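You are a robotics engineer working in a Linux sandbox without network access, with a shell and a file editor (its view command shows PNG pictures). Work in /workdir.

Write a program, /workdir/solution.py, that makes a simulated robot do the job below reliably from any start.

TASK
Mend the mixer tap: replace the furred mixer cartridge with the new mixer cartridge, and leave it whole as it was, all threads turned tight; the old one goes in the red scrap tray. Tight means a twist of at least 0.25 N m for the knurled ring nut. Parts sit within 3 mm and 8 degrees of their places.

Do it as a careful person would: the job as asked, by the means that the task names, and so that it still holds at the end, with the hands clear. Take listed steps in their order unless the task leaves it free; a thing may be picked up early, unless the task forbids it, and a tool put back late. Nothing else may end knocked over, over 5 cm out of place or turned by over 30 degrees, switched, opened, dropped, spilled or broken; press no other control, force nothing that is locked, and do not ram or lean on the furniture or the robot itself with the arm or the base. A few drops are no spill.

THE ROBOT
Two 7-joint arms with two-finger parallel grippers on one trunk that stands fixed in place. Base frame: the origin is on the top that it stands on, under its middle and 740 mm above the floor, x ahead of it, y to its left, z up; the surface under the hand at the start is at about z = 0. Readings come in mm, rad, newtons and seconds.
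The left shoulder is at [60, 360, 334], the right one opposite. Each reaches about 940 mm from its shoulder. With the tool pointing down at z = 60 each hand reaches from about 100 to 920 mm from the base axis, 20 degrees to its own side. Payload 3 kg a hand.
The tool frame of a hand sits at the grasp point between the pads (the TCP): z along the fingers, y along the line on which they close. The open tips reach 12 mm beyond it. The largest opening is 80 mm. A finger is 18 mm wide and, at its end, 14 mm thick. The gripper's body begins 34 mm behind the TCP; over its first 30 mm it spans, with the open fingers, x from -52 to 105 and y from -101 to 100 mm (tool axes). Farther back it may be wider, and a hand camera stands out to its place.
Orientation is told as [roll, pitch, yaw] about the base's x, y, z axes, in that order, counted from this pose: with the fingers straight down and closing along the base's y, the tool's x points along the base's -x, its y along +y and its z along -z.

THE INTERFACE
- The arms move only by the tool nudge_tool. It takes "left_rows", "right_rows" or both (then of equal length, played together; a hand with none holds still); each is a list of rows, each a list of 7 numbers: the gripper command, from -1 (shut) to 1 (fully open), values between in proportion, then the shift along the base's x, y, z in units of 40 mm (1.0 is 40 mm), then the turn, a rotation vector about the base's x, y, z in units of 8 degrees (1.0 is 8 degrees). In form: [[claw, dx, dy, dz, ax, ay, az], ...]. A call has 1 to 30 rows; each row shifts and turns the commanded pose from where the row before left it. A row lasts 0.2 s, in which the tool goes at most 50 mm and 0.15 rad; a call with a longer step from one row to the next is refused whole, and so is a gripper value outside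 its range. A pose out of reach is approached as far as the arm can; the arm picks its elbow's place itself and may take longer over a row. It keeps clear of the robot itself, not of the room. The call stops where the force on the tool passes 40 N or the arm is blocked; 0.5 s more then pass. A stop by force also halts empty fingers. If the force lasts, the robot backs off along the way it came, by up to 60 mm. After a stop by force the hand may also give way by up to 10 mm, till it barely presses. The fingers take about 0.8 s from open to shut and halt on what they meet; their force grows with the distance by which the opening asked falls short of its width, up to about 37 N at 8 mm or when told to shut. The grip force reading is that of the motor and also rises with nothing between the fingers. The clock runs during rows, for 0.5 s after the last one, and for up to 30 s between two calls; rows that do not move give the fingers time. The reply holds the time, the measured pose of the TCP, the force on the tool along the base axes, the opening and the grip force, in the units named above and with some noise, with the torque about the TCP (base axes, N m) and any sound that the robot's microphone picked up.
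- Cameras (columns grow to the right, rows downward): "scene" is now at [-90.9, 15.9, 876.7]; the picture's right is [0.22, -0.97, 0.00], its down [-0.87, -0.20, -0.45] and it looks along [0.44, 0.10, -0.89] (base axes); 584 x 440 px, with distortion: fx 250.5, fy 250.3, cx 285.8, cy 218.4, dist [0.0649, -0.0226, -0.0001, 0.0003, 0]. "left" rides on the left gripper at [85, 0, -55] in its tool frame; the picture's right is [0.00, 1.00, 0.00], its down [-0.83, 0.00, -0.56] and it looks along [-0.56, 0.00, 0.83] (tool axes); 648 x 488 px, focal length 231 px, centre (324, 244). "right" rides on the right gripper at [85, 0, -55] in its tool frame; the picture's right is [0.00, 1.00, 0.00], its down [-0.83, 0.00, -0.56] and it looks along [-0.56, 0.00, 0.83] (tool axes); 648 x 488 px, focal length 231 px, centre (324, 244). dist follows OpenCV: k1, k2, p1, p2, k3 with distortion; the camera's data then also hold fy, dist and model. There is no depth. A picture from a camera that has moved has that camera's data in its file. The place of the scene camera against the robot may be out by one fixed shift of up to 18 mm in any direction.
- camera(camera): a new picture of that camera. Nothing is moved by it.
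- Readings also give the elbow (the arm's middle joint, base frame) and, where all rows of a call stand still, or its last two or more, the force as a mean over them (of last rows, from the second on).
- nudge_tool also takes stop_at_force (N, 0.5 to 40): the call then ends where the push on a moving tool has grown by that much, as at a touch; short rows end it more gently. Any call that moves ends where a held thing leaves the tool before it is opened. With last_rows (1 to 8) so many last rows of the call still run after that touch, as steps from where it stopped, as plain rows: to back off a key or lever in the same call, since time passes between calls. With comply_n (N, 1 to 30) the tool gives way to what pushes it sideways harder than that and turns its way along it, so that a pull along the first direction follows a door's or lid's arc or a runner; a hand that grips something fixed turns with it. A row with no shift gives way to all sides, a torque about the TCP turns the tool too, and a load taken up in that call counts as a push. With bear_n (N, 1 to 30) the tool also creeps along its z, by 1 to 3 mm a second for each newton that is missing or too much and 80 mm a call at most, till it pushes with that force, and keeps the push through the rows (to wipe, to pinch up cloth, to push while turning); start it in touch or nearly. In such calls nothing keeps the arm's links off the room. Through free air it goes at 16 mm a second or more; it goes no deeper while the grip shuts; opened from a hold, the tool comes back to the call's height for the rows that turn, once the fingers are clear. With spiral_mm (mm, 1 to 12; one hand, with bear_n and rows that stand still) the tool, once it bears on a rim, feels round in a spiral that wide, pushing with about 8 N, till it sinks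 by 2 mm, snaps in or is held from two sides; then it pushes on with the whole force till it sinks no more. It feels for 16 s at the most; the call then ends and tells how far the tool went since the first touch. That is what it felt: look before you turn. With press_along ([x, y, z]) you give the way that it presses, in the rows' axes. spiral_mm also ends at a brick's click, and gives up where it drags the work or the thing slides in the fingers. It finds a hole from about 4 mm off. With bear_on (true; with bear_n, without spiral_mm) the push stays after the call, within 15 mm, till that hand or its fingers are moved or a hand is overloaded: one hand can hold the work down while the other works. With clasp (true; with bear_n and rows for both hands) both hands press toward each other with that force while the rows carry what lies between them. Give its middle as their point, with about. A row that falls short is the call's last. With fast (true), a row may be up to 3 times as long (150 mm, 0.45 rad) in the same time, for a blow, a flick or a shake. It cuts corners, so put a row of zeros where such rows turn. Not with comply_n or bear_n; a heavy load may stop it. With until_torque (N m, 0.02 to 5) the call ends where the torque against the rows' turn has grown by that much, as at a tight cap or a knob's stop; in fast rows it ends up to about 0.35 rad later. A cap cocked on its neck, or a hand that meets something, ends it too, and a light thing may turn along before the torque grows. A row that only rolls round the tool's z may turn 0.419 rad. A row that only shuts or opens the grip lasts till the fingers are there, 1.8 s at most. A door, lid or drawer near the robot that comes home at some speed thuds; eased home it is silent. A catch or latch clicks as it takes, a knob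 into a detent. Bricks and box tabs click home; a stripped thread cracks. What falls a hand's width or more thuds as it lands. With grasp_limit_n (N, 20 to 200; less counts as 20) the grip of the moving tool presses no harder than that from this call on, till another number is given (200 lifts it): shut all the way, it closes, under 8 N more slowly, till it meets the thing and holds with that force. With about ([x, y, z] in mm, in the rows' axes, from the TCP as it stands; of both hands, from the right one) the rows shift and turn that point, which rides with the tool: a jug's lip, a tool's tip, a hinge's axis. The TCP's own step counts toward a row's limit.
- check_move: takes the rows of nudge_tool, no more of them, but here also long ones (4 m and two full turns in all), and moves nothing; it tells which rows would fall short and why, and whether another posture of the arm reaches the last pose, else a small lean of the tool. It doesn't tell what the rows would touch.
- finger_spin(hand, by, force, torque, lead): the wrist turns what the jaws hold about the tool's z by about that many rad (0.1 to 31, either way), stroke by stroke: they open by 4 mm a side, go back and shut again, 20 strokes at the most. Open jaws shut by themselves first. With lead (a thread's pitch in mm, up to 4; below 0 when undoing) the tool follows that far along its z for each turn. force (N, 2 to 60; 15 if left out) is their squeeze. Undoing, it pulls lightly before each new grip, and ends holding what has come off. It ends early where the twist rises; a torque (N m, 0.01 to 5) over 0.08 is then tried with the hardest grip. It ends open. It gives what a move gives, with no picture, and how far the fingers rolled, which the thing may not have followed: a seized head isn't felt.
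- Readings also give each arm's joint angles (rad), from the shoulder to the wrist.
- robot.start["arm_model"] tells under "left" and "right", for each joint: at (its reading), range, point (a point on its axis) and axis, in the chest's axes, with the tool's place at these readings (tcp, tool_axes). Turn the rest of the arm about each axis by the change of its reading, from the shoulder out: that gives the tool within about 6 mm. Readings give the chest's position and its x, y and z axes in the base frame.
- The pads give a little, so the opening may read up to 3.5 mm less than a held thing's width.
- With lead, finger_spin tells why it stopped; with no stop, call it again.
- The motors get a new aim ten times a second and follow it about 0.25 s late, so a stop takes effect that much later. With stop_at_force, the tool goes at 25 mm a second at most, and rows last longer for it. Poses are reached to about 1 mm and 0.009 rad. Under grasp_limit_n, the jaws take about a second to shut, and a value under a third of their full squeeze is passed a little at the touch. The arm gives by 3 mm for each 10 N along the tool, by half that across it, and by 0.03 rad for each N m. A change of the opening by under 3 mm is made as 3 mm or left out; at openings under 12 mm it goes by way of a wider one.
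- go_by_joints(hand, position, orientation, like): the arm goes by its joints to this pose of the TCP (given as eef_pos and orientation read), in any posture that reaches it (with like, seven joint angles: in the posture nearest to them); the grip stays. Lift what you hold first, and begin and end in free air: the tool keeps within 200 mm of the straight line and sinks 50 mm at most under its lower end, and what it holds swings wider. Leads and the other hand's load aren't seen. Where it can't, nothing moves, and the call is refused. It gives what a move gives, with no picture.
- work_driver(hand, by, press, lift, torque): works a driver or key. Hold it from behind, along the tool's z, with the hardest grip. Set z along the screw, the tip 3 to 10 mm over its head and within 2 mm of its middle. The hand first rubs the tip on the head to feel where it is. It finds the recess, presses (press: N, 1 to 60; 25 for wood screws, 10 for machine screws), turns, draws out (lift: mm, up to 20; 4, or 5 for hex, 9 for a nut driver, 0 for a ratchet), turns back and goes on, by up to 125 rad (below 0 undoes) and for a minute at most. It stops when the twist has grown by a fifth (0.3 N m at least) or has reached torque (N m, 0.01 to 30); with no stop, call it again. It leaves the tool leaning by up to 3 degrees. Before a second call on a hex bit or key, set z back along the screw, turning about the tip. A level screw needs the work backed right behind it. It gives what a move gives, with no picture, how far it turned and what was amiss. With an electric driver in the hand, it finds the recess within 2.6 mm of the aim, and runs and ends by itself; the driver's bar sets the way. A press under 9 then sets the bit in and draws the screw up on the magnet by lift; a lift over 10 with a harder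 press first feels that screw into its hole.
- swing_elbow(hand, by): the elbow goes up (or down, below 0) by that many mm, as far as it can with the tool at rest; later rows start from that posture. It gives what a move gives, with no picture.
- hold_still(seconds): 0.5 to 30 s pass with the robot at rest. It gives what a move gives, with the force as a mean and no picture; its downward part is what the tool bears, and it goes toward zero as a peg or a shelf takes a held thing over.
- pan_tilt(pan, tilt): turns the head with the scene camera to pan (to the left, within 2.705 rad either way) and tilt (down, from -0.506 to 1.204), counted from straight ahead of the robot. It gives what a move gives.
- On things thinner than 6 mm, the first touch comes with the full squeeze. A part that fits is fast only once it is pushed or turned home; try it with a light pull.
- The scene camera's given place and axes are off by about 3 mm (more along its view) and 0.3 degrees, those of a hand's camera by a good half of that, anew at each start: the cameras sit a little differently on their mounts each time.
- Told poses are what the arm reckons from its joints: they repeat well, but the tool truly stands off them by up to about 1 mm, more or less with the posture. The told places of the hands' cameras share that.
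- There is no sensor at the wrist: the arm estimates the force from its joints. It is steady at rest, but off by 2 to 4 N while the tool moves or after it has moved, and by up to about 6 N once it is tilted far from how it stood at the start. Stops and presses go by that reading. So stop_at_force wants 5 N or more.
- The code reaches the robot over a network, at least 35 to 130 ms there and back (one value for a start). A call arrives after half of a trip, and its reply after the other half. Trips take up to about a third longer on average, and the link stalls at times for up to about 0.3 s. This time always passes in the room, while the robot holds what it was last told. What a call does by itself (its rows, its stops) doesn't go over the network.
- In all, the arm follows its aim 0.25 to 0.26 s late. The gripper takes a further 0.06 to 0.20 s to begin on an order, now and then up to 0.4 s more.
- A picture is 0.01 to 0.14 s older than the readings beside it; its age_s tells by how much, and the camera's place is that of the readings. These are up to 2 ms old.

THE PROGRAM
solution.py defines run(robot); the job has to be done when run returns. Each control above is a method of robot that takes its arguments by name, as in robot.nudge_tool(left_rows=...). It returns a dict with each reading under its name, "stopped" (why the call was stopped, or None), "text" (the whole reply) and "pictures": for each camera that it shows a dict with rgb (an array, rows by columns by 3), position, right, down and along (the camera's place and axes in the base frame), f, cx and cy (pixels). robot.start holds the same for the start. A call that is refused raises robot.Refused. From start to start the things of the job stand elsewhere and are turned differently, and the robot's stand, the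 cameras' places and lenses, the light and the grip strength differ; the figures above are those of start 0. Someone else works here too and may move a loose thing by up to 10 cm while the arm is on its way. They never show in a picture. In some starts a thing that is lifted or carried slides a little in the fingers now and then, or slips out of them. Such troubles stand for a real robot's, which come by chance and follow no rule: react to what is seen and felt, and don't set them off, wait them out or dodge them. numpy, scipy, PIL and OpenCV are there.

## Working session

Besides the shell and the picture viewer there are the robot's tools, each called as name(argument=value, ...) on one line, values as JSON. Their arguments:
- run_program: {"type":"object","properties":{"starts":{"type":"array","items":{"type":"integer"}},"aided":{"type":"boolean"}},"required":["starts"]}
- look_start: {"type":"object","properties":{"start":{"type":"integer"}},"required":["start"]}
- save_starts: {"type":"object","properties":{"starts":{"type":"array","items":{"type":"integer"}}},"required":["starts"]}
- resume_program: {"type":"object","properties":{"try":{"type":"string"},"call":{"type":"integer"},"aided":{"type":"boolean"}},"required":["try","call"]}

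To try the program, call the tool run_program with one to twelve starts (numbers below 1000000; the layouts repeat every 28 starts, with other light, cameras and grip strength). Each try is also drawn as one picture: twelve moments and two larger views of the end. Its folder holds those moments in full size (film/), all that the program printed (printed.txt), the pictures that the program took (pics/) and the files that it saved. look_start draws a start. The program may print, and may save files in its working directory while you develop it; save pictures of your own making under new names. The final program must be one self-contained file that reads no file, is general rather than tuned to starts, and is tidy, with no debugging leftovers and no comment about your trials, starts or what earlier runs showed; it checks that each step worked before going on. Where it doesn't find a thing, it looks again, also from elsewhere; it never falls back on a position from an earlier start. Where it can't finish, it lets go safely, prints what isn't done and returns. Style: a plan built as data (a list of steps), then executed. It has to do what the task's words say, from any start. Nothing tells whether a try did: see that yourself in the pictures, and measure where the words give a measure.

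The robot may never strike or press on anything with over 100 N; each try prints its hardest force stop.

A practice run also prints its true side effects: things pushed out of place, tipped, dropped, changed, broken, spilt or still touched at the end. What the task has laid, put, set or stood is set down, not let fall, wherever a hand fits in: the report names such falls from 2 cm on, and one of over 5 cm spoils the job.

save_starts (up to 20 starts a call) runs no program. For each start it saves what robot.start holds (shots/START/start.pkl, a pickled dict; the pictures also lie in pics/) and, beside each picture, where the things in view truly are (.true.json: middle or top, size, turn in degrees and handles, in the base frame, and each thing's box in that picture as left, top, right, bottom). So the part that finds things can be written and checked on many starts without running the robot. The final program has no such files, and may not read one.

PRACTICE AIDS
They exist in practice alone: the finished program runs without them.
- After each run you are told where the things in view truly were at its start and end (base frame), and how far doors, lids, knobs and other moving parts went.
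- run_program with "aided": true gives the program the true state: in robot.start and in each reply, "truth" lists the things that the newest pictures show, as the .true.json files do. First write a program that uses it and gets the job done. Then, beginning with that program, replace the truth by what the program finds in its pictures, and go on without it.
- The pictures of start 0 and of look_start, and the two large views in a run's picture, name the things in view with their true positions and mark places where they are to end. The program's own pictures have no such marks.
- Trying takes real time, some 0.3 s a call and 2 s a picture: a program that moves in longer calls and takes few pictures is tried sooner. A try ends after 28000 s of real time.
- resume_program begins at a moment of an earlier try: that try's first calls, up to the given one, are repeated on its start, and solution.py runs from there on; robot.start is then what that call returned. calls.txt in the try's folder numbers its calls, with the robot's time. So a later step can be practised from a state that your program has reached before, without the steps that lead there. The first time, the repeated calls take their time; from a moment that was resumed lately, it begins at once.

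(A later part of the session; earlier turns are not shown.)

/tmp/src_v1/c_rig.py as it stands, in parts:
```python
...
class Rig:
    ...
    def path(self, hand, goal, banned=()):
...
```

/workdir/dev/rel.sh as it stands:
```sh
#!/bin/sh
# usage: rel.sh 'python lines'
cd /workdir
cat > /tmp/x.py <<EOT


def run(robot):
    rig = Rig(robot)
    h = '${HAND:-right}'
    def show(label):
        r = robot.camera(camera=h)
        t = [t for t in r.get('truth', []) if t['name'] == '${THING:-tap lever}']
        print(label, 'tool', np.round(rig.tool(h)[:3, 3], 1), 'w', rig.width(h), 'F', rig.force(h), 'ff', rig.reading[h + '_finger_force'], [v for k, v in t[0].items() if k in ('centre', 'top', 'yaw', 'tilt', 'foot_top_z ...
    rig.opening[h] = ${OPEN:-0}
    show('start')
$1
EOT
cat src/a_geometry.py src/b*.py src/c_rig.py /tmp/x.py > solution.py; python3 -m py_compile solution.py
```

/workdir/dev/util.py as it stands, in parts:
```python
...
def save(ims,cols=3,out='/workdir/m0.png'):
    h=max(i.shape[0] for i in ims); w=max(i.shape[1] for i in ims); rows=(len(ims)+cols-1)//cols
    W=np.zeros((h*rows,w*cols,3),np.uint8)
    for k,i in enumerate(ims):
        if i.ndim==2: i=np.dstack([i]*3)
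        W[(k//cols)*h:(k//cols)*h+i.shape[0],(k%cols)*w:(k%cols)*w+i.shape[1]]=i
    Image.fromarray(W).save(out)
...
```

resume_program(try="040_start61", call=50, aided=true)

```text
start 61: the program ran to its end; ended at 99 s after 19 calls; force stops 0; side effects: mixer lever is still touched; picture: runs/042_start61/film.png
truly, at the start (base frame, mm): mixer tap middle [106.0, 169.0, 53.0], turned -80.0 degrees; new mixer cartridge middle [216.0, 414.0, 44.0], turned -91.0 degrees; tap lever middle [105.0, 169.0, 150.0], turned -80.0 degrees; chrome shroud middle [133.0, 174.0, 109.0], turned -80.0 degrees; red scrap tray top [213.0, -27.0, 4.0], turned -91.0 degrees; leaflet middle [460.0, 148.0, 133.0], turned -77.0 degrees; grey spares tray middle [218.0, 414.0, 6.0], turned -91.0 degrees
truly, at the end (base frame, mm): mixer tap middle [106.0, 169.0, 53.0], turned -80.0 degrees; new mixer cartridge middle [216.0, 414.0, 44.0], turned -91.0 degrees; stop ring middle [133.0, 174.0, 132.0], turned -80.0 degrees; tap lever middle [290.0, 190.0, 23.0], turned 180.0 degrees; chrome shroud middle [133.0, 174.0, 109.0], turned -80.0 degrees; furred mixer cartridge middle [131.0, 174.0, 115.0], turned -80.0 degrees; red scrap tray top [213.0, -27.0, 4.0], turned -91.0 degrees; leaflet middle [460.0, 148.0, 133.0], turned -77.0 degrees; red scrap tray middle [213.0, -27.0, 15.0], turned -91.0 degrees; grey spares tray middle [218.0, 414.0, 6.0], turned -91.0 degrees
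start tool [280.  170.9  15.5] w 71.4 F [ 0.1 -0.2 -1. ] ff 0.1 [[289.0, 191.0, 19.0], -180.0, 2, [0.0, 39.0]]
down 3 tool [280.3 171.1  15.1] w 71.4 F [-1.3 -1.9  5. ] ff 0.1 [[290.0, 191.0, 19.0], 180.0, 1, [0.0, 38.0]]
up 8 tool [280.1 170.6  20.1] w 71.4 F [ 0.2  0.  -2.7] ff 0.0 [[289.0, 190.0, 24.0], -180.0, 2, [4.0, 43.0]]
down 5 tool [280.3 171.   15.7] w 71.4 F [ 0.5 -0.4 -0.8] ff 0.1 [[289.0, 191.0, 19.0], -180.0, 2, [0.0, 39.0]]
80 tool [280.2 171.   15.6] w 79.9 F [ 0.3 -0.7  0. ] ff 0.1 [[293.0, 188.0, 20.0], -180.0, 2, [0.0, 39.0]]
up 5 tool [280.1 170.5  20.2] w 79.9 F [ 0.3 -0.1 -1.7] ff 0.1 [[293.0, 188.0, 24.0], -180.0, 2, [4.0, 43.0]]
down 5 tool [280.  170.7  15.9] w 79.9 F [ 0.4 -0.5 -0.5] ff 0.0 [[293.0, 188.0, 19.0], -180.0, 2, [0.0, 39.0]]
0 tool [280.1 170.6  16.4] w 47.5 F [ 0.2 -0.4  1.2] ff 45.5 [[280.0, 198.0, 19.0], -180.0, 2, [0.0, 39.0]]
72 tool [280.  170.7  15.9] w 71.4 F [ 0.1 -0.2  2.3] ff 0.1 [[289.0, 191.0, 20.0], -180.0, 2, [0.0, 40.0]]
up 5 tool [280.8 170.   19.9] w 71.5 F [ 0.   0.2 -1.4] ff 0.2 [[290.0, 190.0, 23.0], 180.0, 2, [3.0, 43.0]]
```

```bash
cd /workdir && OPEN=71.6 dev/rel.sh "
    def test(label):
        show(label); rig.step(h, (0, 0, 16 + 5 - rig.tool(h)[2, 3]), 4); show('  up'); rig.step(h, (0, 0, -5), 4)
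    rig.step(h, (0, 0, -6), 2); test('down 6')
    rig.step(h, (0, 0, -4), 2); rig.grip(h, 80); show('80'); rig.grip(h, 60); show('60');  rig.grip(h, 72); test('pressed twitch')
    rig.step(h, (0, 0, -4), 2); rig.step(h, (0, 0, 0, 0, 0, 0.14)); show('twist'); rig.step(h, (0, 0, 0, 0, 0, -0.14)); test('pressed twist')
"
```

```text
(no output)
```

resume_program(try="040_start61", call=50, aided=true)

```text
start 61: the program ran to its end; ended at 105 s after 24 calls; force stops 0; side effects: mixer lever is still touched; picture: runs/043_start61/film.png
truly, at the start (base frame, mm): mixer tap middle [106.0, 169.0, 53.0], turned -80.0 degrees; new mixer cartridge middle [216.0, 414.0, 44.0], turned -91.0 degrees; tap lever middle [105.0, 169.0, 150.0], turned -80.0 degrees; chrome shroud middle [133.0, 174.0, 109.0], turned -80.0 degrees; red scrap tray top [213.0, -27.0, 4.0], turned -91.0 degrees; leaflet middle [460.0, 148.0, 133.0], turned -77.0 degrees; grey spares tray middle [218.0, 414.0, 6.0], turned -91.0 degrees
truly, at the end (base frame, mm): mixer tap middle [106.0, 169.0, 53.0], turned -80.0 degrees; new mixer cartridge middle [216.0, 414.0, 44.0], turned -91.0 degrees; stop ring middle [133.0, 174.0, 132.0], turned -80.0 degrees; tap lever middle [291.0, 193.0, 18.0], turned -180.0 degrees; chrome shroud middle [133.0, 174.0, 109.0], turned -80.0 degrees; furred mixer cartridge middle [131.0, 174.0, 115.0], turned -80.0 degrees; red scrap tray top [213.0, -27.0, 4.0], turned -91.0 degrees; leaflet middle [460.0, 148.0, 133.0], turned -77.0 degrees; red scrap tray middle [213.0, -27.0, 15.0], turned -91.0 degrees; grey spares tray middle [218.0, 414.0, 6.0], turned -91.0 degrees
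start tool [280.  170.9  15.5] w 71.4 F [ 0.1 -0.2 -1. ] ff 0.1 [[289.0, 191.0, 19.0], -180.0, 2, [0.0, 39.0]]
down 6 tool [280.6 171.3  15.1] w 71.3 F [-2.4 -1.8  9.4] ff 0.0 [[290.0, 191.0, 19.0], 180.0, 1, [0.0, 38.0]]
  up tool [280.6 170.9  15.7] w 71.4 F [ 0.  -0.4  0.3] ff 0.1 [[290.0, 190.0, 19.0], -180.0, 2, [0.0, 39.0]]
80 tool [280.8 171.3  15.1] w 79.9 F [-0.7  0.  -0.8] ff 0.0 [[294.0, 188.0, 19.0], 180.0, 1, [0.0, 38.0]]
60 tool [281.  171.3  15.6] w 60.1 F [ 0.2 -0.2 -0.4] ff 0.5 [[286.0, 194.0, 19.0], 180.0, 1, [0.0, 38.0]]
pressed twitch tool [280.6 171.4  15.2] w 72.0 F [-0.3  0.6 -0.4] ff 0.1 [[290.0, 191.0, 19.0], 180.0, 1, [0.0, 38.0]]
  up tool [280.9 171.4  15.4] w 72.1 F [1.1 0.9 5.6] ff 0.4 [[291.0, 191.0, 19.0], 180.0, 2, [0.0, 39.0]]
twist tool [281.3 173.6  14.7] w 72.2 F [-1.7 -0.8 20.9] ff 1.2 [[288.0, 194.0, 18.0], -173.0, 0, [0.0, 36.0]]
pressed twist tool [283.2 174.5  14.9] w 72.2 F [ 2.   2.6 20.2] ff 0.3 [[293.0, 194.0, 19.0], -180.0, 2, [0.0, 38.0]]
  up tool [281.8 172.7  15.1] w 72.1 F [2.3 3.2 9. ] ff 0.5 [[291.0, 192.0, 19.0], -180.0, 2, [0.0, 39.0]]
```

```bash
cd /workdir && grep -n "^#" runs/040_start61/log.txt | sed -n 44,75p | cut -c1-200; grep -n heard runs/040_start61/log.txt | cut -c1-300 | head; ls runs/041_start61/pics; python3 - <<'EOF'
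import sys; sys.path.insert(0,'dev')
from util import *
fs=sorted(glob.glob('runs/041_start61/pics/*right.png'))
ims=[]
for f in [fs[1],fs[-1]]+['runs/040_start61/pics/0%d_right.png'%n for n in (65,69,73,76)]:
    im=np.array(Image.open(f).convert('RGB'))[::-1,::-1]
    ims.append(cv2.resize(im[60:330,150:500],None,fx=2,fy=2,interpolation=cv2.INTER_CUBIC))
save(ims,2)
EOF
```

```text
85:#47 nudge r g0 d[ 0.    0.   -6.73] r[0. 0. 0.] n2 stop_at_force=7.0 -> t85.5 p[280.5 171.   15.5] o[-1.09 -1.09 52.08] F[ 0.3 -0.5  0.1] M-0.11 w47.5  STOP stopped in row 2 (right hand): the force
86:#48 nudge r g72 d[0. 0. 0.] r[0. 0. 0.] n1  -> t86.8 p[280.4 170.9  15.4] o[-1.09 -0.97 52.08] F[ 0.1 -0.5 -0.5] M-0.11 w71.4  
87:#49 nudge r g66 d[0. 0. 0.] r[0. 0. 0.] n1  -> t87.8 p[280.3 170.9  15.6] o[-1.03 -1.09 52.43] F[ 0.3 -0.8 -0.8] M-0.13 w65.4  
88:#50 nudge r g72 d[0. 0. 0.] r[0. 0. 0.] n1  -> t88.8 p[280.2 171.   15.5] o[-1.09 -1.09 52.43] F[ 0.1 -0.2 -1. ] M-0.15 w71.4  
89:#51 nudge r g72 d[  0.     0.   110.27] r[0. 0. 0.] n6  -> t90.5 p[279.8 170.4 124.9] o[-1.03 -1.09 52.43] F[ 0.9 -0.2 -3.2] M-0.07 w71.4  
90:#52 PIC right 
98:#53 nudge r g72 d[ -7.3  -13.39  20.1 ] r[-0.2   1.46  7.58] n2  -> t93.8 p[272.4 156.9 145.5] o[ 0.11 -0.57 59.7 ] F[ 0.2  0.7 -2.9] M-0.16 w71.4  
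100:#55 PIC right 
101:#56 go_by r  -> t100.4 p[287.  182.5 145.1] o[   0.     -0.11 -119.81] F[ 0.1  0.7 -0.5] M-0.14 w71.4 q[ 1.16  0.38  0.01  2.08 -0.01  0.69 -3.01] 
103:#58 PIC right 
104:#59 go_by r  -> t104.8 p[292.7 162.4 145. ] o[  0.11  -0.11 150.  ] F[ 0.9  0.5 -2.3] M-0.1 w71.4 q[ 1.13  0.34  0.02  2.14 -0.01  0.66 -1.46] 
106:#61 PIC right 
485:#62 go_by r  -> t136.1 p[293.6 164.  288.7] o[  0.    -0.11 150.11] F[ 0.9  0.7 -0.8] M-0.11 w71.4 q[ 1.1   0.12  0.05  2.03 -0.01  0.99 -1.46] 
486:#63 go_by r  -> t138.8 p[566.1 -78.7 403.6] o[  0.11   0.29 105.08] F[ 0.1  0.1 -0.7] M-0.08 w71.4 q[ 0.72  0.06 -0.22  1.81  0.01  1.28 -1.33] 
487:#64 go_by r  -> t141.6 p[ 500.9 -628.5  591.9] o[ 0.    0.17 31.4 ] F[ 0.9  0.4 -0.4] M-0.13 w71.4 q[-0.39 -0.06 -0.15  1.47 -0.01  1.74 -1.09] 
488:#65 go_by r  -> t143.3 p[ 311.9 -751.9  664. ] o[0.   0.11 0.29] F[ 0.9 -0.1 -0.8] M-0.18 w71.4 q[-0.88 -0.11 -0.11  1.31 -0.01  1.94 -0.99] 
489:#66 go_by r  -> t145.5 p[ -51.  -663.3  779.8] o[  0.     0.   -64.17] F[ 1.1  0.2 -1. ] M0.03 w71.4 q[-1.84 -0.2  -0.06  1.   -0.02  2.34 -0.79] 
490:#67 pan_t r  -> t146.5 p[ -51.  -663.4  779.9] o[  0.    -0.11 -64.17] F[ 1.   0.3 -1.8] M-0.01 w71.4  
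491:#68 PIC scene 
492:#69 go_by r  -> t150.5 p[ 190.  -771.9  708.8] o[ 0.    0.23 -0.11] F[ 0.6  0.2 -1.5] M-0.14 w71.4 q[-1.27 -0.11  0.01  1.17 -0.    2.08 -1.26] 
493:#70 go_by r  -> t152.9 p[ 610.6 -473.9  549.5] o[  0.4    0.52 104.39] F[-0.2 -0.2 -0.6] M0.0 w71.4 q[-0.21  0.05  0.01  1.45 -0.01  1.65 -2.02] 
494:#71 go_by r  -> t155.2 p[ 639.2 -215.8  470.8] o[  0.29   0.17 148.74] F[-0.3 -0.6 -0.4] M0.04 w71.4 q[ 0.25  0.12 -0.    1.57 -0.01  1.46 -2.35] 
495:#72 go_by r  -> t158.1 p[308.3 212.2 304.6] o[   0.06    0.29 -120.09] F[-0.6 -1.2 -0.3] M-0.05 w71.4 q[ 1.1   0.25  0.07  1.81 -0.02  1.07 -3.01] 
496:#73 go_by r  -> t159.4 p[308.4 213.  145.1] o[   0.11   -0.23 -120.03] F[ 0.1 -0.3 -0.3] M-0.03 w71.4 q[ 1.2   0.47 -0.04  1.93  0.02  0.75 -3.04] 
498:#75 PIC right 
499:#76 go_by r  -> t166.5 p[292.5 187.4 145.4] o[-0.11 -0.17 59.93] F[-0.9  0.3 -0.7] M0.06 w71.4 q[ 1.15  0.39  0.02  2.06 -0.02  0.69  0.14] 
501:#78 PIC right 
502:#79 go_by r  -> t171.1 p[287.  207.4 144.9] o[ -0.11   0.11 -30.19] F[-0.1  0.2 -0.9] M-0.02 w71.4 q[ 1.21  0.43 -0.02  1.99  0.02  0.72  1.71] 
504:#81 PIC right 
720:#82 go_by r  -> t194.5 p[315.3 221.8 136. ] o[  3.9  -15.41   9.28] F[ 0.   0.1 -0.4] M-0.01 w71.4 q[ 1.29  0.46 -0.12  2.04 -0.31  0.46  1.28] 
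722:#84 PIC right 
724:#85 nudge r g72 d[  0.     0.   -85.38] r[0. 0. 0.] n22 stop_at_force=9 -> t199.7 p[315.9 221.4  50.5] o[  3.9  -15.36   9.11] F[1.3 0.1 0.6] M0.12 w71.4  
871:#168 nudge r g0 d[ 0.   0.  39.4] r[0. 0. 0.] n10  -> t337.1 p[132.6 174.2 161.1] o[ 0.23 -0.06 70.19] F[ 0.4  0.  -2.3] M-0.2 w54.7  heard: pop 
1393:#506 nudge r g0 d[-0.15 -0.49 -0.96] r[0. 0. 0.] n1  -> t882.1 p[132.9 174.4 121.5] o[-0.17 -0.69 70.3 ] F[ 1.  -4.4 17.8] M0.07 w54.7  heard: snap 
065_right.json
065_right.png
067_right.json
067_right.png
069_right.json
069_right.png
072_right.json
072_right.png
074_right.json
074_right.png
```

View /workdir/m0.png

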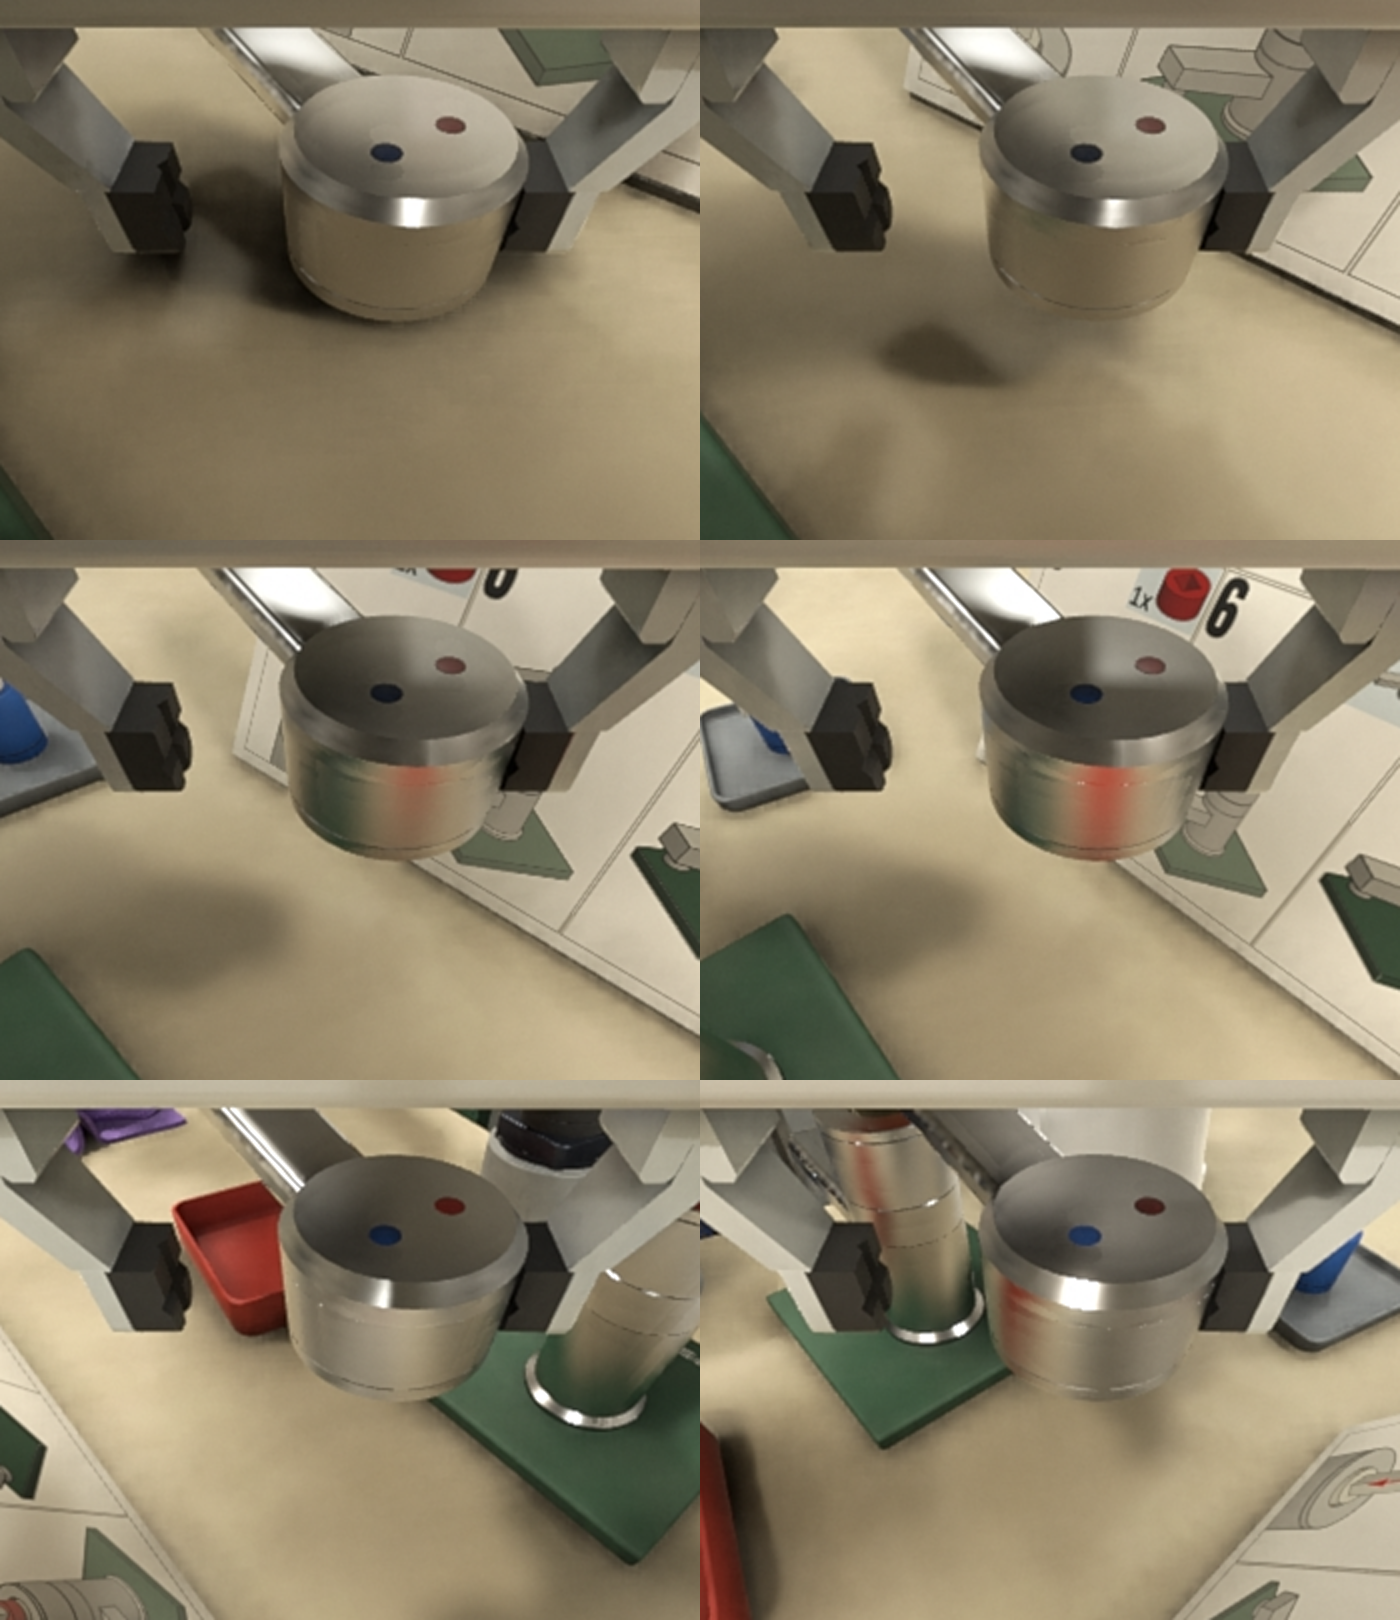

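```bash
cd /workdir && grep -v "^      " runs/040_start61/log.txt | sed -n '/^#81 /,/take the stop ring off/p' | cut -c1-220 | head -90;  OPEN=0 dev/rel.sh "
    rig.grip(h, 52); show('open 52')
    rig.grip(h, 58); show('open 58')
    rig.grip(h, 71.6); show('open 72')
    rig.step(h, (0, 0, 10), 4); show('up 10')
"
```

```text
#81 PIC right 
    match [315.7 221.5 29.3 h-86.4 t4.0] up-1.00 score 1.60 19.9s
    examine near [300.0 200.0 0.0 h0.0 t0.0] -> [315.7 221.5 29.3 h-86.4 t4.0] up-1.00 score 1.60 24.0s
>> pick_up lever
#82 go_by r  -> t194.5 p[315.3 221.8 136. ] o[  3.9  -15.41   9.28] F[ 0.   0.1 -0.4] M-0.01 w71.4 q[ 1.29  0.46 -0.12  2.04 -0.31  0.46  1.28] 
    get_to True right side 90 lean 15 merit -17 at [315.7 221.5 29.3 h-86.4 t4.0] 0.1s
#84 PIC right 
    sight [315.7 221.5 29.3 h-86.4 t4.0] moved 0.0  0.0s
#85 nudge r g72 d[  0.     0.   -85.38] r[0. 0. 0.] n22 stop_at_force=9 -> t199.7 p[315.9 221.4  50.5] o[  3.9  -15.36   9.11] F[1.3 0.1 0.6] M0.12 w71.4  
#86 PIC right 
    sight [315.7 221.5 29.3 h-86.4 t4.0] moved 0.0  0.0s
#87 nudge r g72 d[-0.11  0.2   0.07] r[0.09 0.11 0.09] n1  -> t200.5 p[315.9 222.6  50.7] o[  3.9  -15.3    9.11] F[ 1.  -0.1  0.1] M0.08 w71.4  
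#88 nudge r g72 d[-0.11 -0.52 -0.05] r[0.1  0.08 0.09] n1  -> t201.3 p[315.5 222.2  50.5] o[  4.41 -15.07   9.28] F[ 0.8 -0.1  0.5] M0.05 w71.4  
#89 nudge r g72 d[ 0.13 -0.28  0.07] r[-0.17 -0.1  -0.1 ] n1  -> t202.1 p[316.  220.9  50.2] o[  4.41 -15.07   9.28] F[0.6 0.3 1. ] M0.05 w71.4  
#90 nudge r g72 d[-0.17  0.5   0.25] r[-0.17 -0.1  -0.1 ] n1  -> t202.8 p[315.8 222.   51.5] o[  3.78 -15.01   9.51] F[1.2 0.5 0.5] M0.02 w71.4  
#91 nudge r g72 d[  0.     0.   -25.21] r[0. 0. 0.] n7 stop_at_force=9 -> t204.8 p[315.7 221.6  25.9] o[  3.78 -15.01   9.51] F[ 0.6 -0.2 -0.6] M0.07 w71.4  
#92 nudge r g0 d[0. 0. 0.] r[0. 0. 0.] n1  -> t206.5 p[315.8 222.   26.6] o[  4.01 -15.01   8.88] F[ 0.6 -0.3  2.2] M-0.07 w47.2  
#93 nudge r g0 d[ 0.    0.   14.69] r[0. 0. 0.] n4  -> t207.8 p[315.9 222.4  40.6] o[  4.01 -15.01   9.  ] F[ 1.2 -0.8 -2.5] M-0.33 w47.2  
#94 nudge r g0 d[ 0.    0.   55.69] r[0. 0. 0.] n3  -> t209.0 p[315.3 221.7  96.9] o[  4.01 -15.01   9.  ] F[-0.4  1.5 -2.8] M-0.32 w47.2  
>> hand_over
#95 nudge l g72 d[0. 0. 0.] r[0. 0. 0.] n1  -> t210.1 p[-51.  664.5 779.5] o[ 0.  0. 64.] F[ 0.4 -1.3 -1. ] M-0.02 w72.0  
#96 go_by r  -> t211.6 p[342.6 171.8 268.3] o[ 7.62 -0.97 -9.91] F[ 0.4  0.3 -1.9] M-0.12 w47.2 q[ 1.1   0.17 -0.03  2.06  0.04  0.78  1.22] 
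#97 go_by r  -> t214.7 p[450.1  -0.  480.5] o[-90.53  75.   179.56] F[ 2.4  0.2 -1.3] M0.02 w47.2 q[ 0.56 -0.31 -0.1   2.43  1.8   1.16  1.23] 
#98 go_by l  -> t216.5 p[228.3 700.5 698.5] o[ -4.3  -20.17 -21.08] F[-0.4  0.  -1.8] M-0.12 w72.0 q[-1.28 -0.27 -0.04  1.41  0.38  2.09 -1.52] 
#99 go_by l  -> t218.0 p[399.8 585.8 646.9] o[ 14.32 -35.29 -79.3 ] F[ 0.8  0.2 -3.5] M0.0 w72.0 q[-0.82 -0.32 -0.08  1.69  0.64  1.92 -2.02] 
#100 go_by l  -> t220.4 p[461.4 158.3 520.1] o[ 75.17 -14.61 179.79] F[ 0.4 -3.3 -1.5] M-0.08 w72.0 q[ 0.12 -0.43 -0.09  2.35  1.29  1.5  -3.22] 
#101 nudge l g72 d[ -5.75 -76.96 -19.07] r[ 0.01 -0.03  0.08] n4  -> t221.7 p[455.2  81.3 501.5] o[ 75.11 -14.73 179.79] F[ 1.1 -1.7 -2.3] M-0.1 w72.0  
#102 PIC left 
    sight_held in hand [-0.1   0.29 -2.69]  2.5s
#103 nudge l g72 d[ -0.26 -28.84  -7.97] r[-0.29 -0.04 -0.31] n2  -> t225.3 p[455.9  53.4 494. ] o[ 75.4  -14.61 179.62] F[ 2.2 -1.2 -2.1] M-0.24 w72.0  
#104 nudge l g72 d[-0.68 -0.56 -0.28] r[-0.12  0.03 -0.25] n1  -> t226.0 p[454.6  52.5 493.2] o[ 75.4  -14.61 179.22] F[ 1.7 -2.5 -2.4] M-0.28 w72.0  
#105 nudge l g72 d[ -2.93 -38.74  -9.28] r[-0.21  0.05 -0.02] n10 stop_at_force=9 -> t228.6 p[452.1  13.1 484.2] o[ 75.97 -14.73 178.99] F[ 0.7 -2.5 -2.3] M-0.1 w72.0  
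#106 nudge l g0 d[0. 0. 0.] r[0. 0. 0.] n1  -> t231.0 p[451.7  13.5 484. ] o[ 75.8  -14.73 178.99] F[ 0.  -2.1 -2.5] M0.04 w47.6  
#107 nudge r g72 d[0. 0. 0.] r[0. 0. 0.] n1  -> t233.5 p[450.2  -0.1 482.8] o[-90.41  75.11 179.74] F[ 2.3  0.5 -0.3] M0.07 w71.3  
#108 nudge r g72 d[   0.36 -150.     -0.28] r[0. 0. 0.] n8  -> t235.7 p[ 449.5 -149.7  480.4] o[-90.41  75.11 179.74] F[ 2.7  1.3 -0.3] M0.2 w71.3  
#109 go_by r  -> t237.6 p[ 490.9 -411.8  585.1] o[ 56.21  44.4  -42.4 ] F[ 2.9  0.4 -0.6] M0.16 w71.3 q[-0.29 -0.38 -0.24  2.08  1.05  1.69  0.66] 
#110 go_by r  -> t239.1 p[ 398.9 -593.7  638.2] o[ 43.49  14.21 -50.59] F[ 1.3 -0.1  0.3] M-0.03 w71.3 q[-0.76 -0.33 -0.18  1.76  0.73  1.88  0.23] 
#111 go_by r  -> t241.7 p[ -51.7 -664.2  780.3] o[  0.11   0.   -63.88] F[ 0.9 -0.2 -1.5] M-0.01 w71.3 q[-1.8  -0.2  -0.08  0.99 -0.02  2.35 -0.79] 
>> park
#112 nudge l g0 d[-151.38 -183.58 -398.03] r[ 70.43 -32.62 -34.35] n24  -> t250.2 p[ 300.8 -168.4   86.1] o[  0.29   0.11 149.83] F[-0.4  0.4 -2.1] M0.01 w47.6  
    get_to True left side -30 lean 0 merit 32 at [300.0 -170.0 0.0 h0.0 t0.0] 0.1s
#114 PIC left 
    sight_held in hand [ 0.79  2.06 15.19]  2.5s
>> set_down
#115 nudge l g0 d[ -0.18   0.39 -40.92] r[ 0.02  0.23 -0.54] n3  -> t254.2 p[ 299.9 -168.5   45.2] o[  0.29   0.   149.31] F[ 0.1  0.6 -2.9] M0.04 w47.6  
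#116 nudge l g0 d[  0.     0.   -37.02] r[0. 0. 0.] n10 stop_at_force=7.0 -> t256.7 p[ 300.1 -169.1   18. ] o[  0.29   0.11 149.31] F[ 0.1 -1.  -1.4] M0.08 w47.6  STOP stopped in row 10 (left hand): the force on the tool
#117 nudge l g0 d[ 0.    0.   -9.82] r[0. 0. 0.] n3 stop_at_force=7.0 -> t257.8 p[ 300.1 -168.7   18. ] o[  0.29   0.11 149.31] F[ 0.1 -0.5 -0.8] M-0.12 w47.6  STOP stopped in row 3 (left hand): the force on the tool cha
#118 nudge l g72 d[0. 0. 0.] r[0. 0. 0.] n1  -> t258.9 p[ 300.1 -168.7   17.9] o[  0.29   0.11 149.31] F[ 0.3 -1.  -1.5] M-0.13 w71.5  
#119 nudge l g66 d[0. 0. 0.] r[0. 0. 0.] n1  -> t259.9 p[ 300.2 -168.6   17.9] o[  0.29   0.11 149.31] F[ 0.3 -0.8 -1.5] M-0.13 w65.7  
#120 nudge l g72 d[0. 0. 0.] r[0. 0. 0.] n1  -> t260.9 p[ 300.1 -168.6   17.8] o[  0.29   0.11 149.31] F[ 0.4 -1.  -1.7] M-0.13 w71.5  
#121 nudge l g72 d[  0.     0.   107.38] r[0. 0. 0.] n6  -> t263.4 p[ 300.3 -168.5  124.9] o[  0.29   0.11 149.31] F[ 0.6 -0.1 -1.7] M0.01 w71.5  
#122 PIC left 
    sight [298.4 -169.9 0.0 h-30.7 t0.0] moved 1.6  0.9s
===== take the lever off
===== take the stop ring off
```

resume_program(try="040_start61", call=47, aided=true)

```text
start 61: the program ran to its end; ended at 90 s after 9 calls; force stops 0; side effects: mixer lever is still touched; picture: runs/044_start61/film.png
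truly, at the start (base frame, mm): mixer tap middle [106.0, 169.0, 53.0], turned -80.0 degrees; new mixer cartridge middle [216.0, 414.0, 44.0], turned -91.0 degrees; tap lever middle [105.0, 169.0, 150.0], turned -80.0 degrees; chrome shroud middle [133.0, 174.0, 109.0], turned -80.0 degrees; red scrap tray top [213.0, -27.0, 4.0], turned -91.0 degrees; leaflet middle [460.0, 148.0, 133.0], turned -77.0 degrees; grey spares tray middle [218.0, 414.0, 6.0], turned -91.0 degrees
truly, at the end (base frame, mm): mixer tap middle [106.0, 169.0, 53.0], turned -80.0 degrees; new mixer cartridge middle [216.0, 414.0, 44.0], turned -91.0 degrees; stop ring middle [133.0, 174.0, 132.0], turned -80.0 degrees; tap lever middle [289.0, 190.0, 29.0], turned -180.0 degrees; chrome shroud middle [133.0, 174.0, 109.0], turned -80.0 degrees; furred mixer cartridge middle [131.0, 174.0, 115.0], turned -80.0 degrees; red scrap tray top [213.0, -27.0, 4.0], turned -91.0 degrees; leaflet middle [460.0, 148.0, 133.0], turned -77.0 degrees; red scrap tray middle [213.0, -27.0, 15.0], turned -91.0 degrees; grey spares tray middle [218.0, 414.0, 6.0], turned -91.0 degrees
start tool [280.5 170.9  15.7] w 47.5 F [ 0.3 -0.5  0.1] ff 44.6 [[280.0, 198.0, 18.0], 180.0, 0, [0.0, 36.0]]
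open 52 tool [280.4 170.9  15.8] w 52.4 F [-0.1 -0.2 -0.3] ff 0.1 [[282.0, 196.0, 19.0], 180.0, 2, [0.0, 39.0]]
open 58 tool [280.2 170.9  15.8] w 58.2 F [ 0.1 -0.5 -0.8] ff 0.0 [[284.0, 194.0, 20.0], -180.0, 2, [0.0, 39.0]]
open 72 tool [280.2 170.8  15.7] w 71.3 F [ 0.5 -0.7 -1. ] ff 0.8 [[289.0, 190.0, 19.0], -180.0, 2, [0.0, 39.0]]
up 10 tool [280.  170.4  25.4] w 71.3 F [-0.1 -0.1 -1.1] ff 0.2 [[289.0, 190.0, 29.0], -180.0, 2, [9.0, 48.0]]
```

```bash
cd /workdir && OPEN=71.6 dev/rel.sh "
    def press(f):
        for _ in range(15):
            if rig.force(h)[2] > f: break
            rig.step(h, (0, 0, -2))
    def test(label):
        show(label); rig.step(h, (0, 0, 10 + rig.force(h)[2] / 3 + 3), 4); show('  up'); rig.feel(h, 10)
    rig.grip(h, 56); press(15); show('pressed'); rig.grip(h, 80); test('opened 15')
    rig.grip(h, 56); press(28); show('pressed'); rig.grip(h, 80); test('opened 28')
"
```

```text
(no output)
```

resume_program(try="040_start61", call=50, aided=true)

```text
start 61: the program ran to its end; ended at 115 s after 33 calls; force stops 0; side effects: none; picture: runs/045_start61/film.png
truly, at the start (base frame, mm): mixer tap middle [106.0, 169.0, 53.0], turned -80.0 degrees; new mixer cartridge middle [216.0, 414.0, 44.0], turned -91.0 degrees; tap lever middle [105.0, 169.0, 150.0], turned -80.0 degrees; chrome shroud middle [133.0, 174.0, 109.0], turned -80.0 degrees; red scrap tray top [213.0, -27.0, 4.0], turned -91.0 degrees; leaflet middle [460.0, 148.0, 133.0], turned -77.0 degrees; grey spares tray middle [218.0, 414.0, 6.0], turned -91.0 degrees
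truly, at the end (base frame, mm): mixer tap middle [106.0, 169.0, 53.0], turned -80.0 degrees; new mixer cartridge middle [216.0, 414.0, 44.0], turned -91.0 degrees; stop ring middle [133.0, 174.0, 132.0], turned -80.0 degrees; tap lever middle [284.0, 196.0, 18.0], turned 179.0 degrees; chrome shroud middle [133.0, 174.0, 109.0], turned -80.0 degrees; furred mixer cartridge middle [131.0, 174.0, 115.0], turned -80.0 degrees; red scrap tray top [213.0, -27.0, 4.0], turned -91.0 degrees; leaflet middle [460.0, 148.0, 133.0], turned -77.0 degrees; red scrap tray middle [213.0, -27.0, 15.0], turned -91.0 degrees; grey spares tray middle [218.0, 414.0, 6.0], turned -91.0 degrees
start tool [280.  170.9  15.5] w 71.4 F [ 0.1 -0.2 -1. ] ff 0.1 [[289.0, 191.0, 19.0], -180.0, 2, [0.0, 39.0]]
pressed tool [280.8 171.7  15.1] w 56.6 F [-1.7 -5.3 19.5] ff 1.1 [[284.0, 196.0, 18.0], 180.0, 0, [0.0, 36.0]]
opened 15 tool [280.7 171.7  15.3] w 79.9 F [-0.7 -0.4 -0.8] ff 0.2 [[293.0, 189.0, 19.0], 180.0, 2, [0.0, 39.0]]
  up tool [279.6 170.3  18.2] w 79.9 F [ 0.  -0.2 -1.6] ff 0.1 [[292.0, 187.0, 22.0], -180.0, 2, [2.0, 42.0]]
pressed tool [281.5 171.5  13. ] w 55.4 F [ -2.5 -11.4  29.4] ff 0.1 [[284.0, 196.0, 18.0], 179.0, 0, [0.0, 36.0]]
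opened 28 tool [281.3 171.5  13.1] w 79.9 F [ 1.5 -1.1 -0.6] ff 0.0 [[284.0, 196.0, 18.0], 179.0, 0, [0.0, 36.0]]
  up tool [280.8 171.5  14.2] w 79.9 F [-0.3 -2.5  1.7] ff 0.0 [[284.0, 196.0, 18.0], 179.0, 0, [0.0, 36.0]]
```

```bash
cd /workdir && cut -c1-200 dev/x_cling.py | head -40; ls runs | tail -12; for r in 037_start10 038_start10; do cat runs/$r/printed.txt | cut -c1-200 | head -20; done
```

```text
import base64, zlib
def run(robot):
    job = Job(_Robot(robot)); job.__dict__.update(_pickle.loads(zlib.decompress(base64.b64decode("eJztXQ9wFNUZv5AEBE2DyN+q5ahFsAwQKlZbcS65G4USReOI0GonuZBLLhqSmFxEsBQLaqGetYVTarUDrR0R6Qy0g7Ua2kuHmRZHO6
    job.scene = None, dict(job.at); job.clutter = [block((0, 0, 0), (2000, 2000, CLUTTER_HEIGHT))]; job.released = 'lever'
    job.get_clear(); job.retake(); print(job.held, job.astray)
    print(job.attempt(*PLAN[2]), job.attempt(*PLAN[3]))
040_start64
040_start66
040_start68
040_start71
040_start72
040_start73
040_start76
041_start61
042_start61
043_start61
044_start61
045_start61
None {'lever': array([[ -0.5 ,   0.87,  -0.  , 380.  ],
       [ -0.87,  -0.5 ,  -0.  , -70.  ],
       [  0.  ,   0.  ,   1.  ,   0.  ],
       [  0.  ,   0.  ,   0.  ,   1.  ]])}
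True True
before [366.0, -93.0, 19.0] -30.0 1 [0.0, 37.0]
open72 [359.0, -84.0, 19.0] -30.0 2 [0.0, 38.0]
66 [359.0, -87.0, 18.0] -31.0 0 [0.0, 36.0]
80 [359.0, -87.0, 18.0] -31.0 0 [0.0, 36.0]
up15 [359.0, -87.0, 18.0] -31.0 0 [0.0, 36.0]
up75 [359.0, -87.0, 18.0] -31.0 0 [0.0, 36.0]
```

```bash
cd /workdir && sed -n 100,135p src/d_bench.py; grep -n "def best_fit" -A14 src/b2_vision.py;  grep -n "def fit_edges" -A50 src/b2_vision.py
```

```text
            view.frame = shift @ view.frame
            self.map_table(view)
            self.at.update({name: shift @ place for name, place in told.items() if name != 'tap'})

    def put_at(self, name, place):
        """Note a thing's pose; the tap takes its parts along."""
        if name == 'tap':
            for part in self.mounted:
                self.at[part] = place @ np.linalg.inv(self.at['tap']) @ self.at[part]
        self.at[name] = place

    def sight(self, name, views, extent=130):
        """Measure a thing anew from a hand's pictures; tell how far it was from where it should be.

        A fallen part is left alone: one picture does not tell how it lies.
        """
        if name in self.astray:
            return 0.0
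        thing, believed = THINGS[name], self.at[name]
        starts, reaches = [believed], (7, 4, 2, 1.5)
        if extent:
            place = search(views, thing, believed, extent, thing.period / 2, not thing.colour)[0]
            starts.append(min(quarter_turns(place) if name == 'tap' else [place],
                              key=lambda start: abs(difference(believed, start)[5])))
            reaches = (16,) * bool(thing.colour) + reaches
        if name == 'lever':
            starts += [turned(starts[-1], turn * DEG) for turn in (-4, 4)]
        freedom = (5, 5, 0, 0, 0, 0.15 * (thing.period > 0))
        place, quality = best_fit(views, thing.edges, starts, freedom, reaches, thing.colour)
        if quality < (LEAST_BORDER if thing.colour else LEAST_FIT):
            if extent:
                self.astray[name] = believed
            raise Failure(f'the {name} is not to be seen')
        self.put_at(name, place)
        moved = max(apart(place, believed), 30 * abs(difference(believed, place)[5]))
        if name == 'new cartridge' and self.lug_seen and moved > 10:
171:def best_fit(views, edges, starts, freedom, reaches=(5, 3, 2, 1.5), inside=None):
172-    """Fit from several starting poses, the first being the likeliest; return pose and quality."""
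173-    fits = [fit_edges(views, edges, start, freedom, reaches, inside) for start in starts]
174-    return max(enumerate(fits), key=lambda item: item[1][2] + 0.03 * (item[0] == 0))[1][::2]
175-
176-
177-def likeness(view, thing, base, guesses, step, outline):
178-    """How well a thing matches a picture at each guess (x, y, heading); 1 is perfect."""
179-    def pixels_of(points):
180-        points = carry(base, points)
181-        level = (points[:, 0] + 1j * points[:, 1]) * np.exp(1j * guesses[:, 2:])
182-        return view.project(np.stack([level.real + guesses[:, :1], level.imag + guesses[:, 1:2],
183-                                      points[:, 2] + 0 * level.real], -1))
184-
185-    def open_to_view(points):
134:def fit_edges(views, edges, place, freedom, reaches=(5, 3, 2, 1.5), inside=None, mount=None):
135-    """Move a thing's pose till its edges lie on those of the pictures.
136-
137-    `freedom` is how far each shift and turn in base axes may be off; `mount` is the same
138-    for the camera's seat, which is then corrected too. Returns the pose, the camera's correction
139-    and the share of the edges that were found.
140-    """
141-    spread = np.r_[freedom, np.zeros(6) if mount is None else mount]
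142-    free, values = spread > 0, np.zeros(12)
143-
144-    def misses(guess, matches):
145-        values[free] = guess * spread[free]
146-        moved, seat = stepped(place, values[:6]), twisted(values[6:])
147-        return np.concatenate([
148-            ((view.project(carry(moved, points), frame @ seat) - found) * normals).sum(1)
149-            for view, frame, (points, found, normals, _) in zip(views, frames, matches)])
150-
151-    frames, guess = [view.frame for view in views], np.zeros(free.sum())
152-    for reach in reaches:
153-        matches = [view.edge_matches(edges, stepped(place, values[:6]), reach, inside)
154-                   for view in views]
155-        clear = np.concatenate([match[3] for match in matches])
156-        if clear.sum() < 8:
157-            return place, np.eye(4), 0.0
158-        scale = reach / 4
159-
160-        def residuals(trial):
161-            miss = misses(trial, matches) / scale
162-            return np.r_[np.sign(miss) * np.sqrt(clear * np.log1p(miss ** 2)), trial]
163-
164-        guess = least_squares(residuals, guess, max_nfev=12).x
165-        miss = misses(guess, matches)
166-        for view, frame in zip(views, frames):
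167-            view.frame = frame @ twisted(values[6:])
168-    return stepped(place, values[:6]), twisted(values[6:]), np.mean(clear * (np.abs(miss) < 0.8))
169-
170-
171-def best_fit(views, edges, starts, freedom, reaches=(5, 3, 2, 1.5), inside=None):
172-    """Fit from several starting poses, the first being the likeliest; return pose and quality."""
173-    fits = [fit_edges(views, edges, start, freedom, reaches, inside) for start in starts]
174-    return max(enumerate(fits), key=lambda item: item[1][2] + 0.03 * (item[0] == 0))[1][::2]
175-
176-
177-def likeness(view, thing, base, guesses, step, outline):
178-    """How well a thing matches a picture at each guess (x, y, heading); 1 is perfect."""
179-    def pixels_of(points):
180-        points = carry(base, points)
181-        level = (points[:, 0] + 1j * points[:, 1]) * np.exp(1j * guesses[:, 2:])
182-        return view.project(np.stack([level.real + guesses[:, :1], level.imag + guesses[:, 1:2],
183-                                      points[:, 2] + 0 * level.real], -1))
184-
```

```bash
cd /workdir && cat /tmp/k1.py; python3 /tmp/k1.py | cut -c1-220 | tail -70
```

```text
import glob,re
for r in sorted(glob.glob('/workdir/runs/0[34]*/log.txt')):
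    L=open(r).read().split('\n'); i=0
    for i,l in enumerate(L):
        if l.startswith('>> put_on'):
            seg=[]
            for m in L[i+1:]:
                if m.startswith(('>>','=====','FAILED')): seg.append(m); break
                if m.startswith('#') and 'nudge' in m: seg.append(m)
            k=[j for j,m in enumerate(seg) if 'stop_at_force=7' in m]
            if not k: continue
            out=[]
            for m in seg[k[0]:]:
                if not m.startswith('#'): out.append('FAIL' if 'FAILED' in m else ''); continue
                z=re.search(r' p\[\s*\S+\s+\S+\s+([\d.]+)',m).group(1); rr=re.search(r' r\[(.*?)\]',m).group(1).split()
                if 'spiral' in m: out.append('SPIRAL>'+z)
                elif 'stop_at' in m: out.append('F'+z)
                elif abs(float(rr[2]))>1.9: out.append(f'{float(rr[2]):+.0f}')
            if any(o[:1] in '+-S' and o for o in out): print(r[14:-8],l[10:],' '.join(out))
030_start15 ring F165. F164.8 +2 +2 +2 +2 -4 -4 -2 -2 -2 -2 +4 +4 F139.5 
030_start4 ring F166.2 F165.3 F164.8 +2 F139.3 F139.2 
030_start7 lever F165. F164.7 +2 +2 +2 +2 -4 -4 -2 -2 -2 -2 +4 +4 F150.1 
034_start13 nut F130.4 F129.1 F129.1 +2 +2 +2 +2 -4 F121.3 F121.3 
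034_start13 lever F165.3 F164.8 +2 +2 +2 +2 -4 -4 -2 -2 -2 -2 +4 +4 F150. 
034_start23 ring F165.6 F165.3 +2 +2 +2 +2 -4 -4 -2 -2 -2 -2 +4 +4 F139.9 
034_start7 nut F130.8 F129.5 F129.1 +2 +2 +2 +2 -4 -4 -2 -2 -2 -2 +4 +4 F127.8 F127.7 SPIRAL>127.8 F120.5 F120.5 
035_start0 new cartridge F170.1 F169.4 +2 +2 +2 +2 -4 -4 -2 -2 -2 -2 +4 +4 F141.3 
035_start0 nut F130.9 F130.5 +2 +2 +2 +2 -4 -4 -2 -2 -2 -2 +4 +4 F121.7 
035_start18 new cartridge F171.5 F171.5 +2 +2 +2 +2 -4 -4 -2 -2 -2 -2 +4 +4 F171.1 SPIRAL>141.4 F141.4 
035_start18 nut F129.9 F129.3 +2 +2 +2 +2 -4 -4 -2 -2 F120. F120. 
035_start18 lever F164.3 F164.2 +2 +2 +2 +2 -4 -4 -2 -2 -2 -2 +4 +4 F149. 
036_start10 ring F164.9 F165. +2 +2 +2 +2 -4 -4 -2 -2 -2 -2 +4 +4 F139.5 F139.5 
036_start12 ring F166.3 F166.1 +2 F140.6 F140.6 
036_start16 lever F164.7 F164.7 +2 +2 +2 +2 -4 -4 -2 -2 -2 -2 +4 +4 F149.9 
036_start2 nut F129.6 F129.4 +2 +2 +2 +2 -4 -4 -2 -2 -2 -2 +4 +4 F127.9 F127.9 SPIRAL>121. F121. 
036_start2 lever F165.2 F164.9 +2 +2 +2 +2 -4 -4 -2 -2 -2 -2 +4 +4 F149.8 
036_start20 ring F167.7 F167.4 +2 +2 +2 +2 -4 -4 -2 -2 -2 -2 +4 +4 F142.1 F142.1 
036_start20 lever F165.4 F165.3 +2 +2 +2 +2 -4 -4 -2 -2 -2 -2 +4 +4 F150. 
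036_start3 lever F165.4 F165.6 +2 +2 +2 +2 -4 -4 -2 -2 -2 -2 +4 +4 F150.5 
036_start4 nut F130.7 F130.6 +2 +2 F121.1 F121.1 
036_start4 shroud F145.8 F145.8 +2 +2 +2 +2 -4 -4 -2 -2 -2 -2 +4 +4 F124.1 
036_start4 lever F165.6 F165.5 +2 +2 +2 +2 -4 -4 -2 -2 -2 -2 +4 +4 F150.5 
036_start6 lever F164.8 F164.7 +2 +2 +2 +2 -4 -4 -2 -2 -2 -2 +4 +4 F150.2 
036_start8 shroud F144.9 F129.8 F128.7 F128.3 +2 +2 F125.4 F125.3 
039_start28 nut F130.4 F129.1 F128.6 +2 +2 F120.3 F120.3 
039_start29 ring F164.6 F164.6 +2 +2 +2 +2 -4 -4 -2 -2 -2 -2 +4 +4 F139. 
039_start35 nut F129. F128.7 +2 +2 +2 +2 -4 -4 -2 -2 -2 -2 +4 +4 F128.1 SPIRAL>120.4 F120.4 
039_start35 lever F164.6 F164.8 +2 F149.3 F149.3 
039_start37 new cartridge F169.9 F169.4 +2 +2 +2 +2 -4 -4 -2 -2 -2 -2 +4 +4 F141.4 
039_start39 new cartridge F170.4 F170.2 +2 +2 +2 +2 -4 -4 -2 -2 -2 -2 +4 +4 F141.4 
039_start39 ring F165.4 F165.3 +2 F139.8 F139.8 
039_start42 lever F165.3 F165.2 +2 +2 +2 +2 -4 -4 -2 -2 -2 -2 +4 +4 F150.3 
039_start46 new cartridge F170.6 F169.5 F169.3 +2 +2 +2 +2 -4 -4 -2 -2 -2 -2 +4 +4 F140.8 
039_start46 nut F130.1 F129.8 +2 +2 +2 +2 -4 -4 -2 -2 -2 -2 +4 +4 F126.8 F126.5 SPIRAL>119.6 F119.6 
039_start46 ring F165. F164.9 +2 +2 +2 +2 -4 -4 -2 -2 -2 -2 +4 +4 F139.4 
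039_start49 shroud F145.1 F145. +2 +2 +2 +2 -4 -4 -2 -2 -2 -2 +4 +4 F123.2 
039_start55 lever F164.4 F164.3 +2 +2 +2 +2 -4 -4 -2 -2 -2 -2 +4 +4 F149.8 
040_start58 nut F130.9 F130.9 +2 +2 +2 +2 -4 -4 -2 -2 -2 -2 +4 F127. F126.5 SPIRAL>120.5 F120.5 
040_start58 lever F164.8 F164.7 +2 +2 +2 +2 -4 -4 -2 -2 -2 -2 +4 +4 F150.1 
040_start59 lever F164.9 F164.8 +2 +2 +2 +2 -4 -4 -2 -2 -2 -2 +4 +4 F149.6 
040_start60 shroud F149.8 F149.6 +2 +2 +2 +2 -4 -4 -2 -2 -2 -2 +4 +4 F128. 
040_start61 ring F165.4 F165.4 +2 +2 +2 +2 -4 -4 -2 -2 -2 -2 +4 +4 F140. 
040_start61 lever F165.1 F164.8 +2 +2 +2 +2 -4 -4 -2 -2 -2 -2 +4 +4 F149.9 
040_start62 new cartridge F156.3 F156.8 +2 +2 +2 +2 -4 -4 -2 -2 -2 -2 +4 +4 F128.1 
040_start62 nut F130.8 F130.6 +2 F121.1 F121.1 
040_start64 nut F131.6 F131.5 +2 +2 +2 +2 -4 -4 -2 -2 -2 -2 +4 +4 F128.5 F128.3 SPIRAL>121. F121. 
040_start64 lever F165.1 F165.2 +2 +2 +2 +2 -4 -4 -2 -2 -2 -2 +4 +4 F150.1 
040_start66 lever F164.7 F164.1 +2 +2 +2 +2 -4 -4 -2 -2 -2 -2 +4 +4 F149.6 
040_start68 lever F164.8 F164.7 +2 +2 +2 F163.1 SPIRAL>161.9 F161.8 +2 +2 +2 +2 F159.6 FAIL
040_start68 lever F164.2 F164.6 +2 +2 +2 +2 -4 -4 F149.5 F149.5 
040_start71 new cartridge F158.5 F158.1 +2 +2 +2 +2 -4 -4 -2 -2 -2 -2 +4 +4 F130.6 
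040_start71 lever F164.7 F164.6 +2 F150.1 F150. -2 
040_start72 lever F164.5 F164.3 +2 +2 +2 +2 -4 -4 -2 -2 -2 -2 +4 +4 F150. 
```

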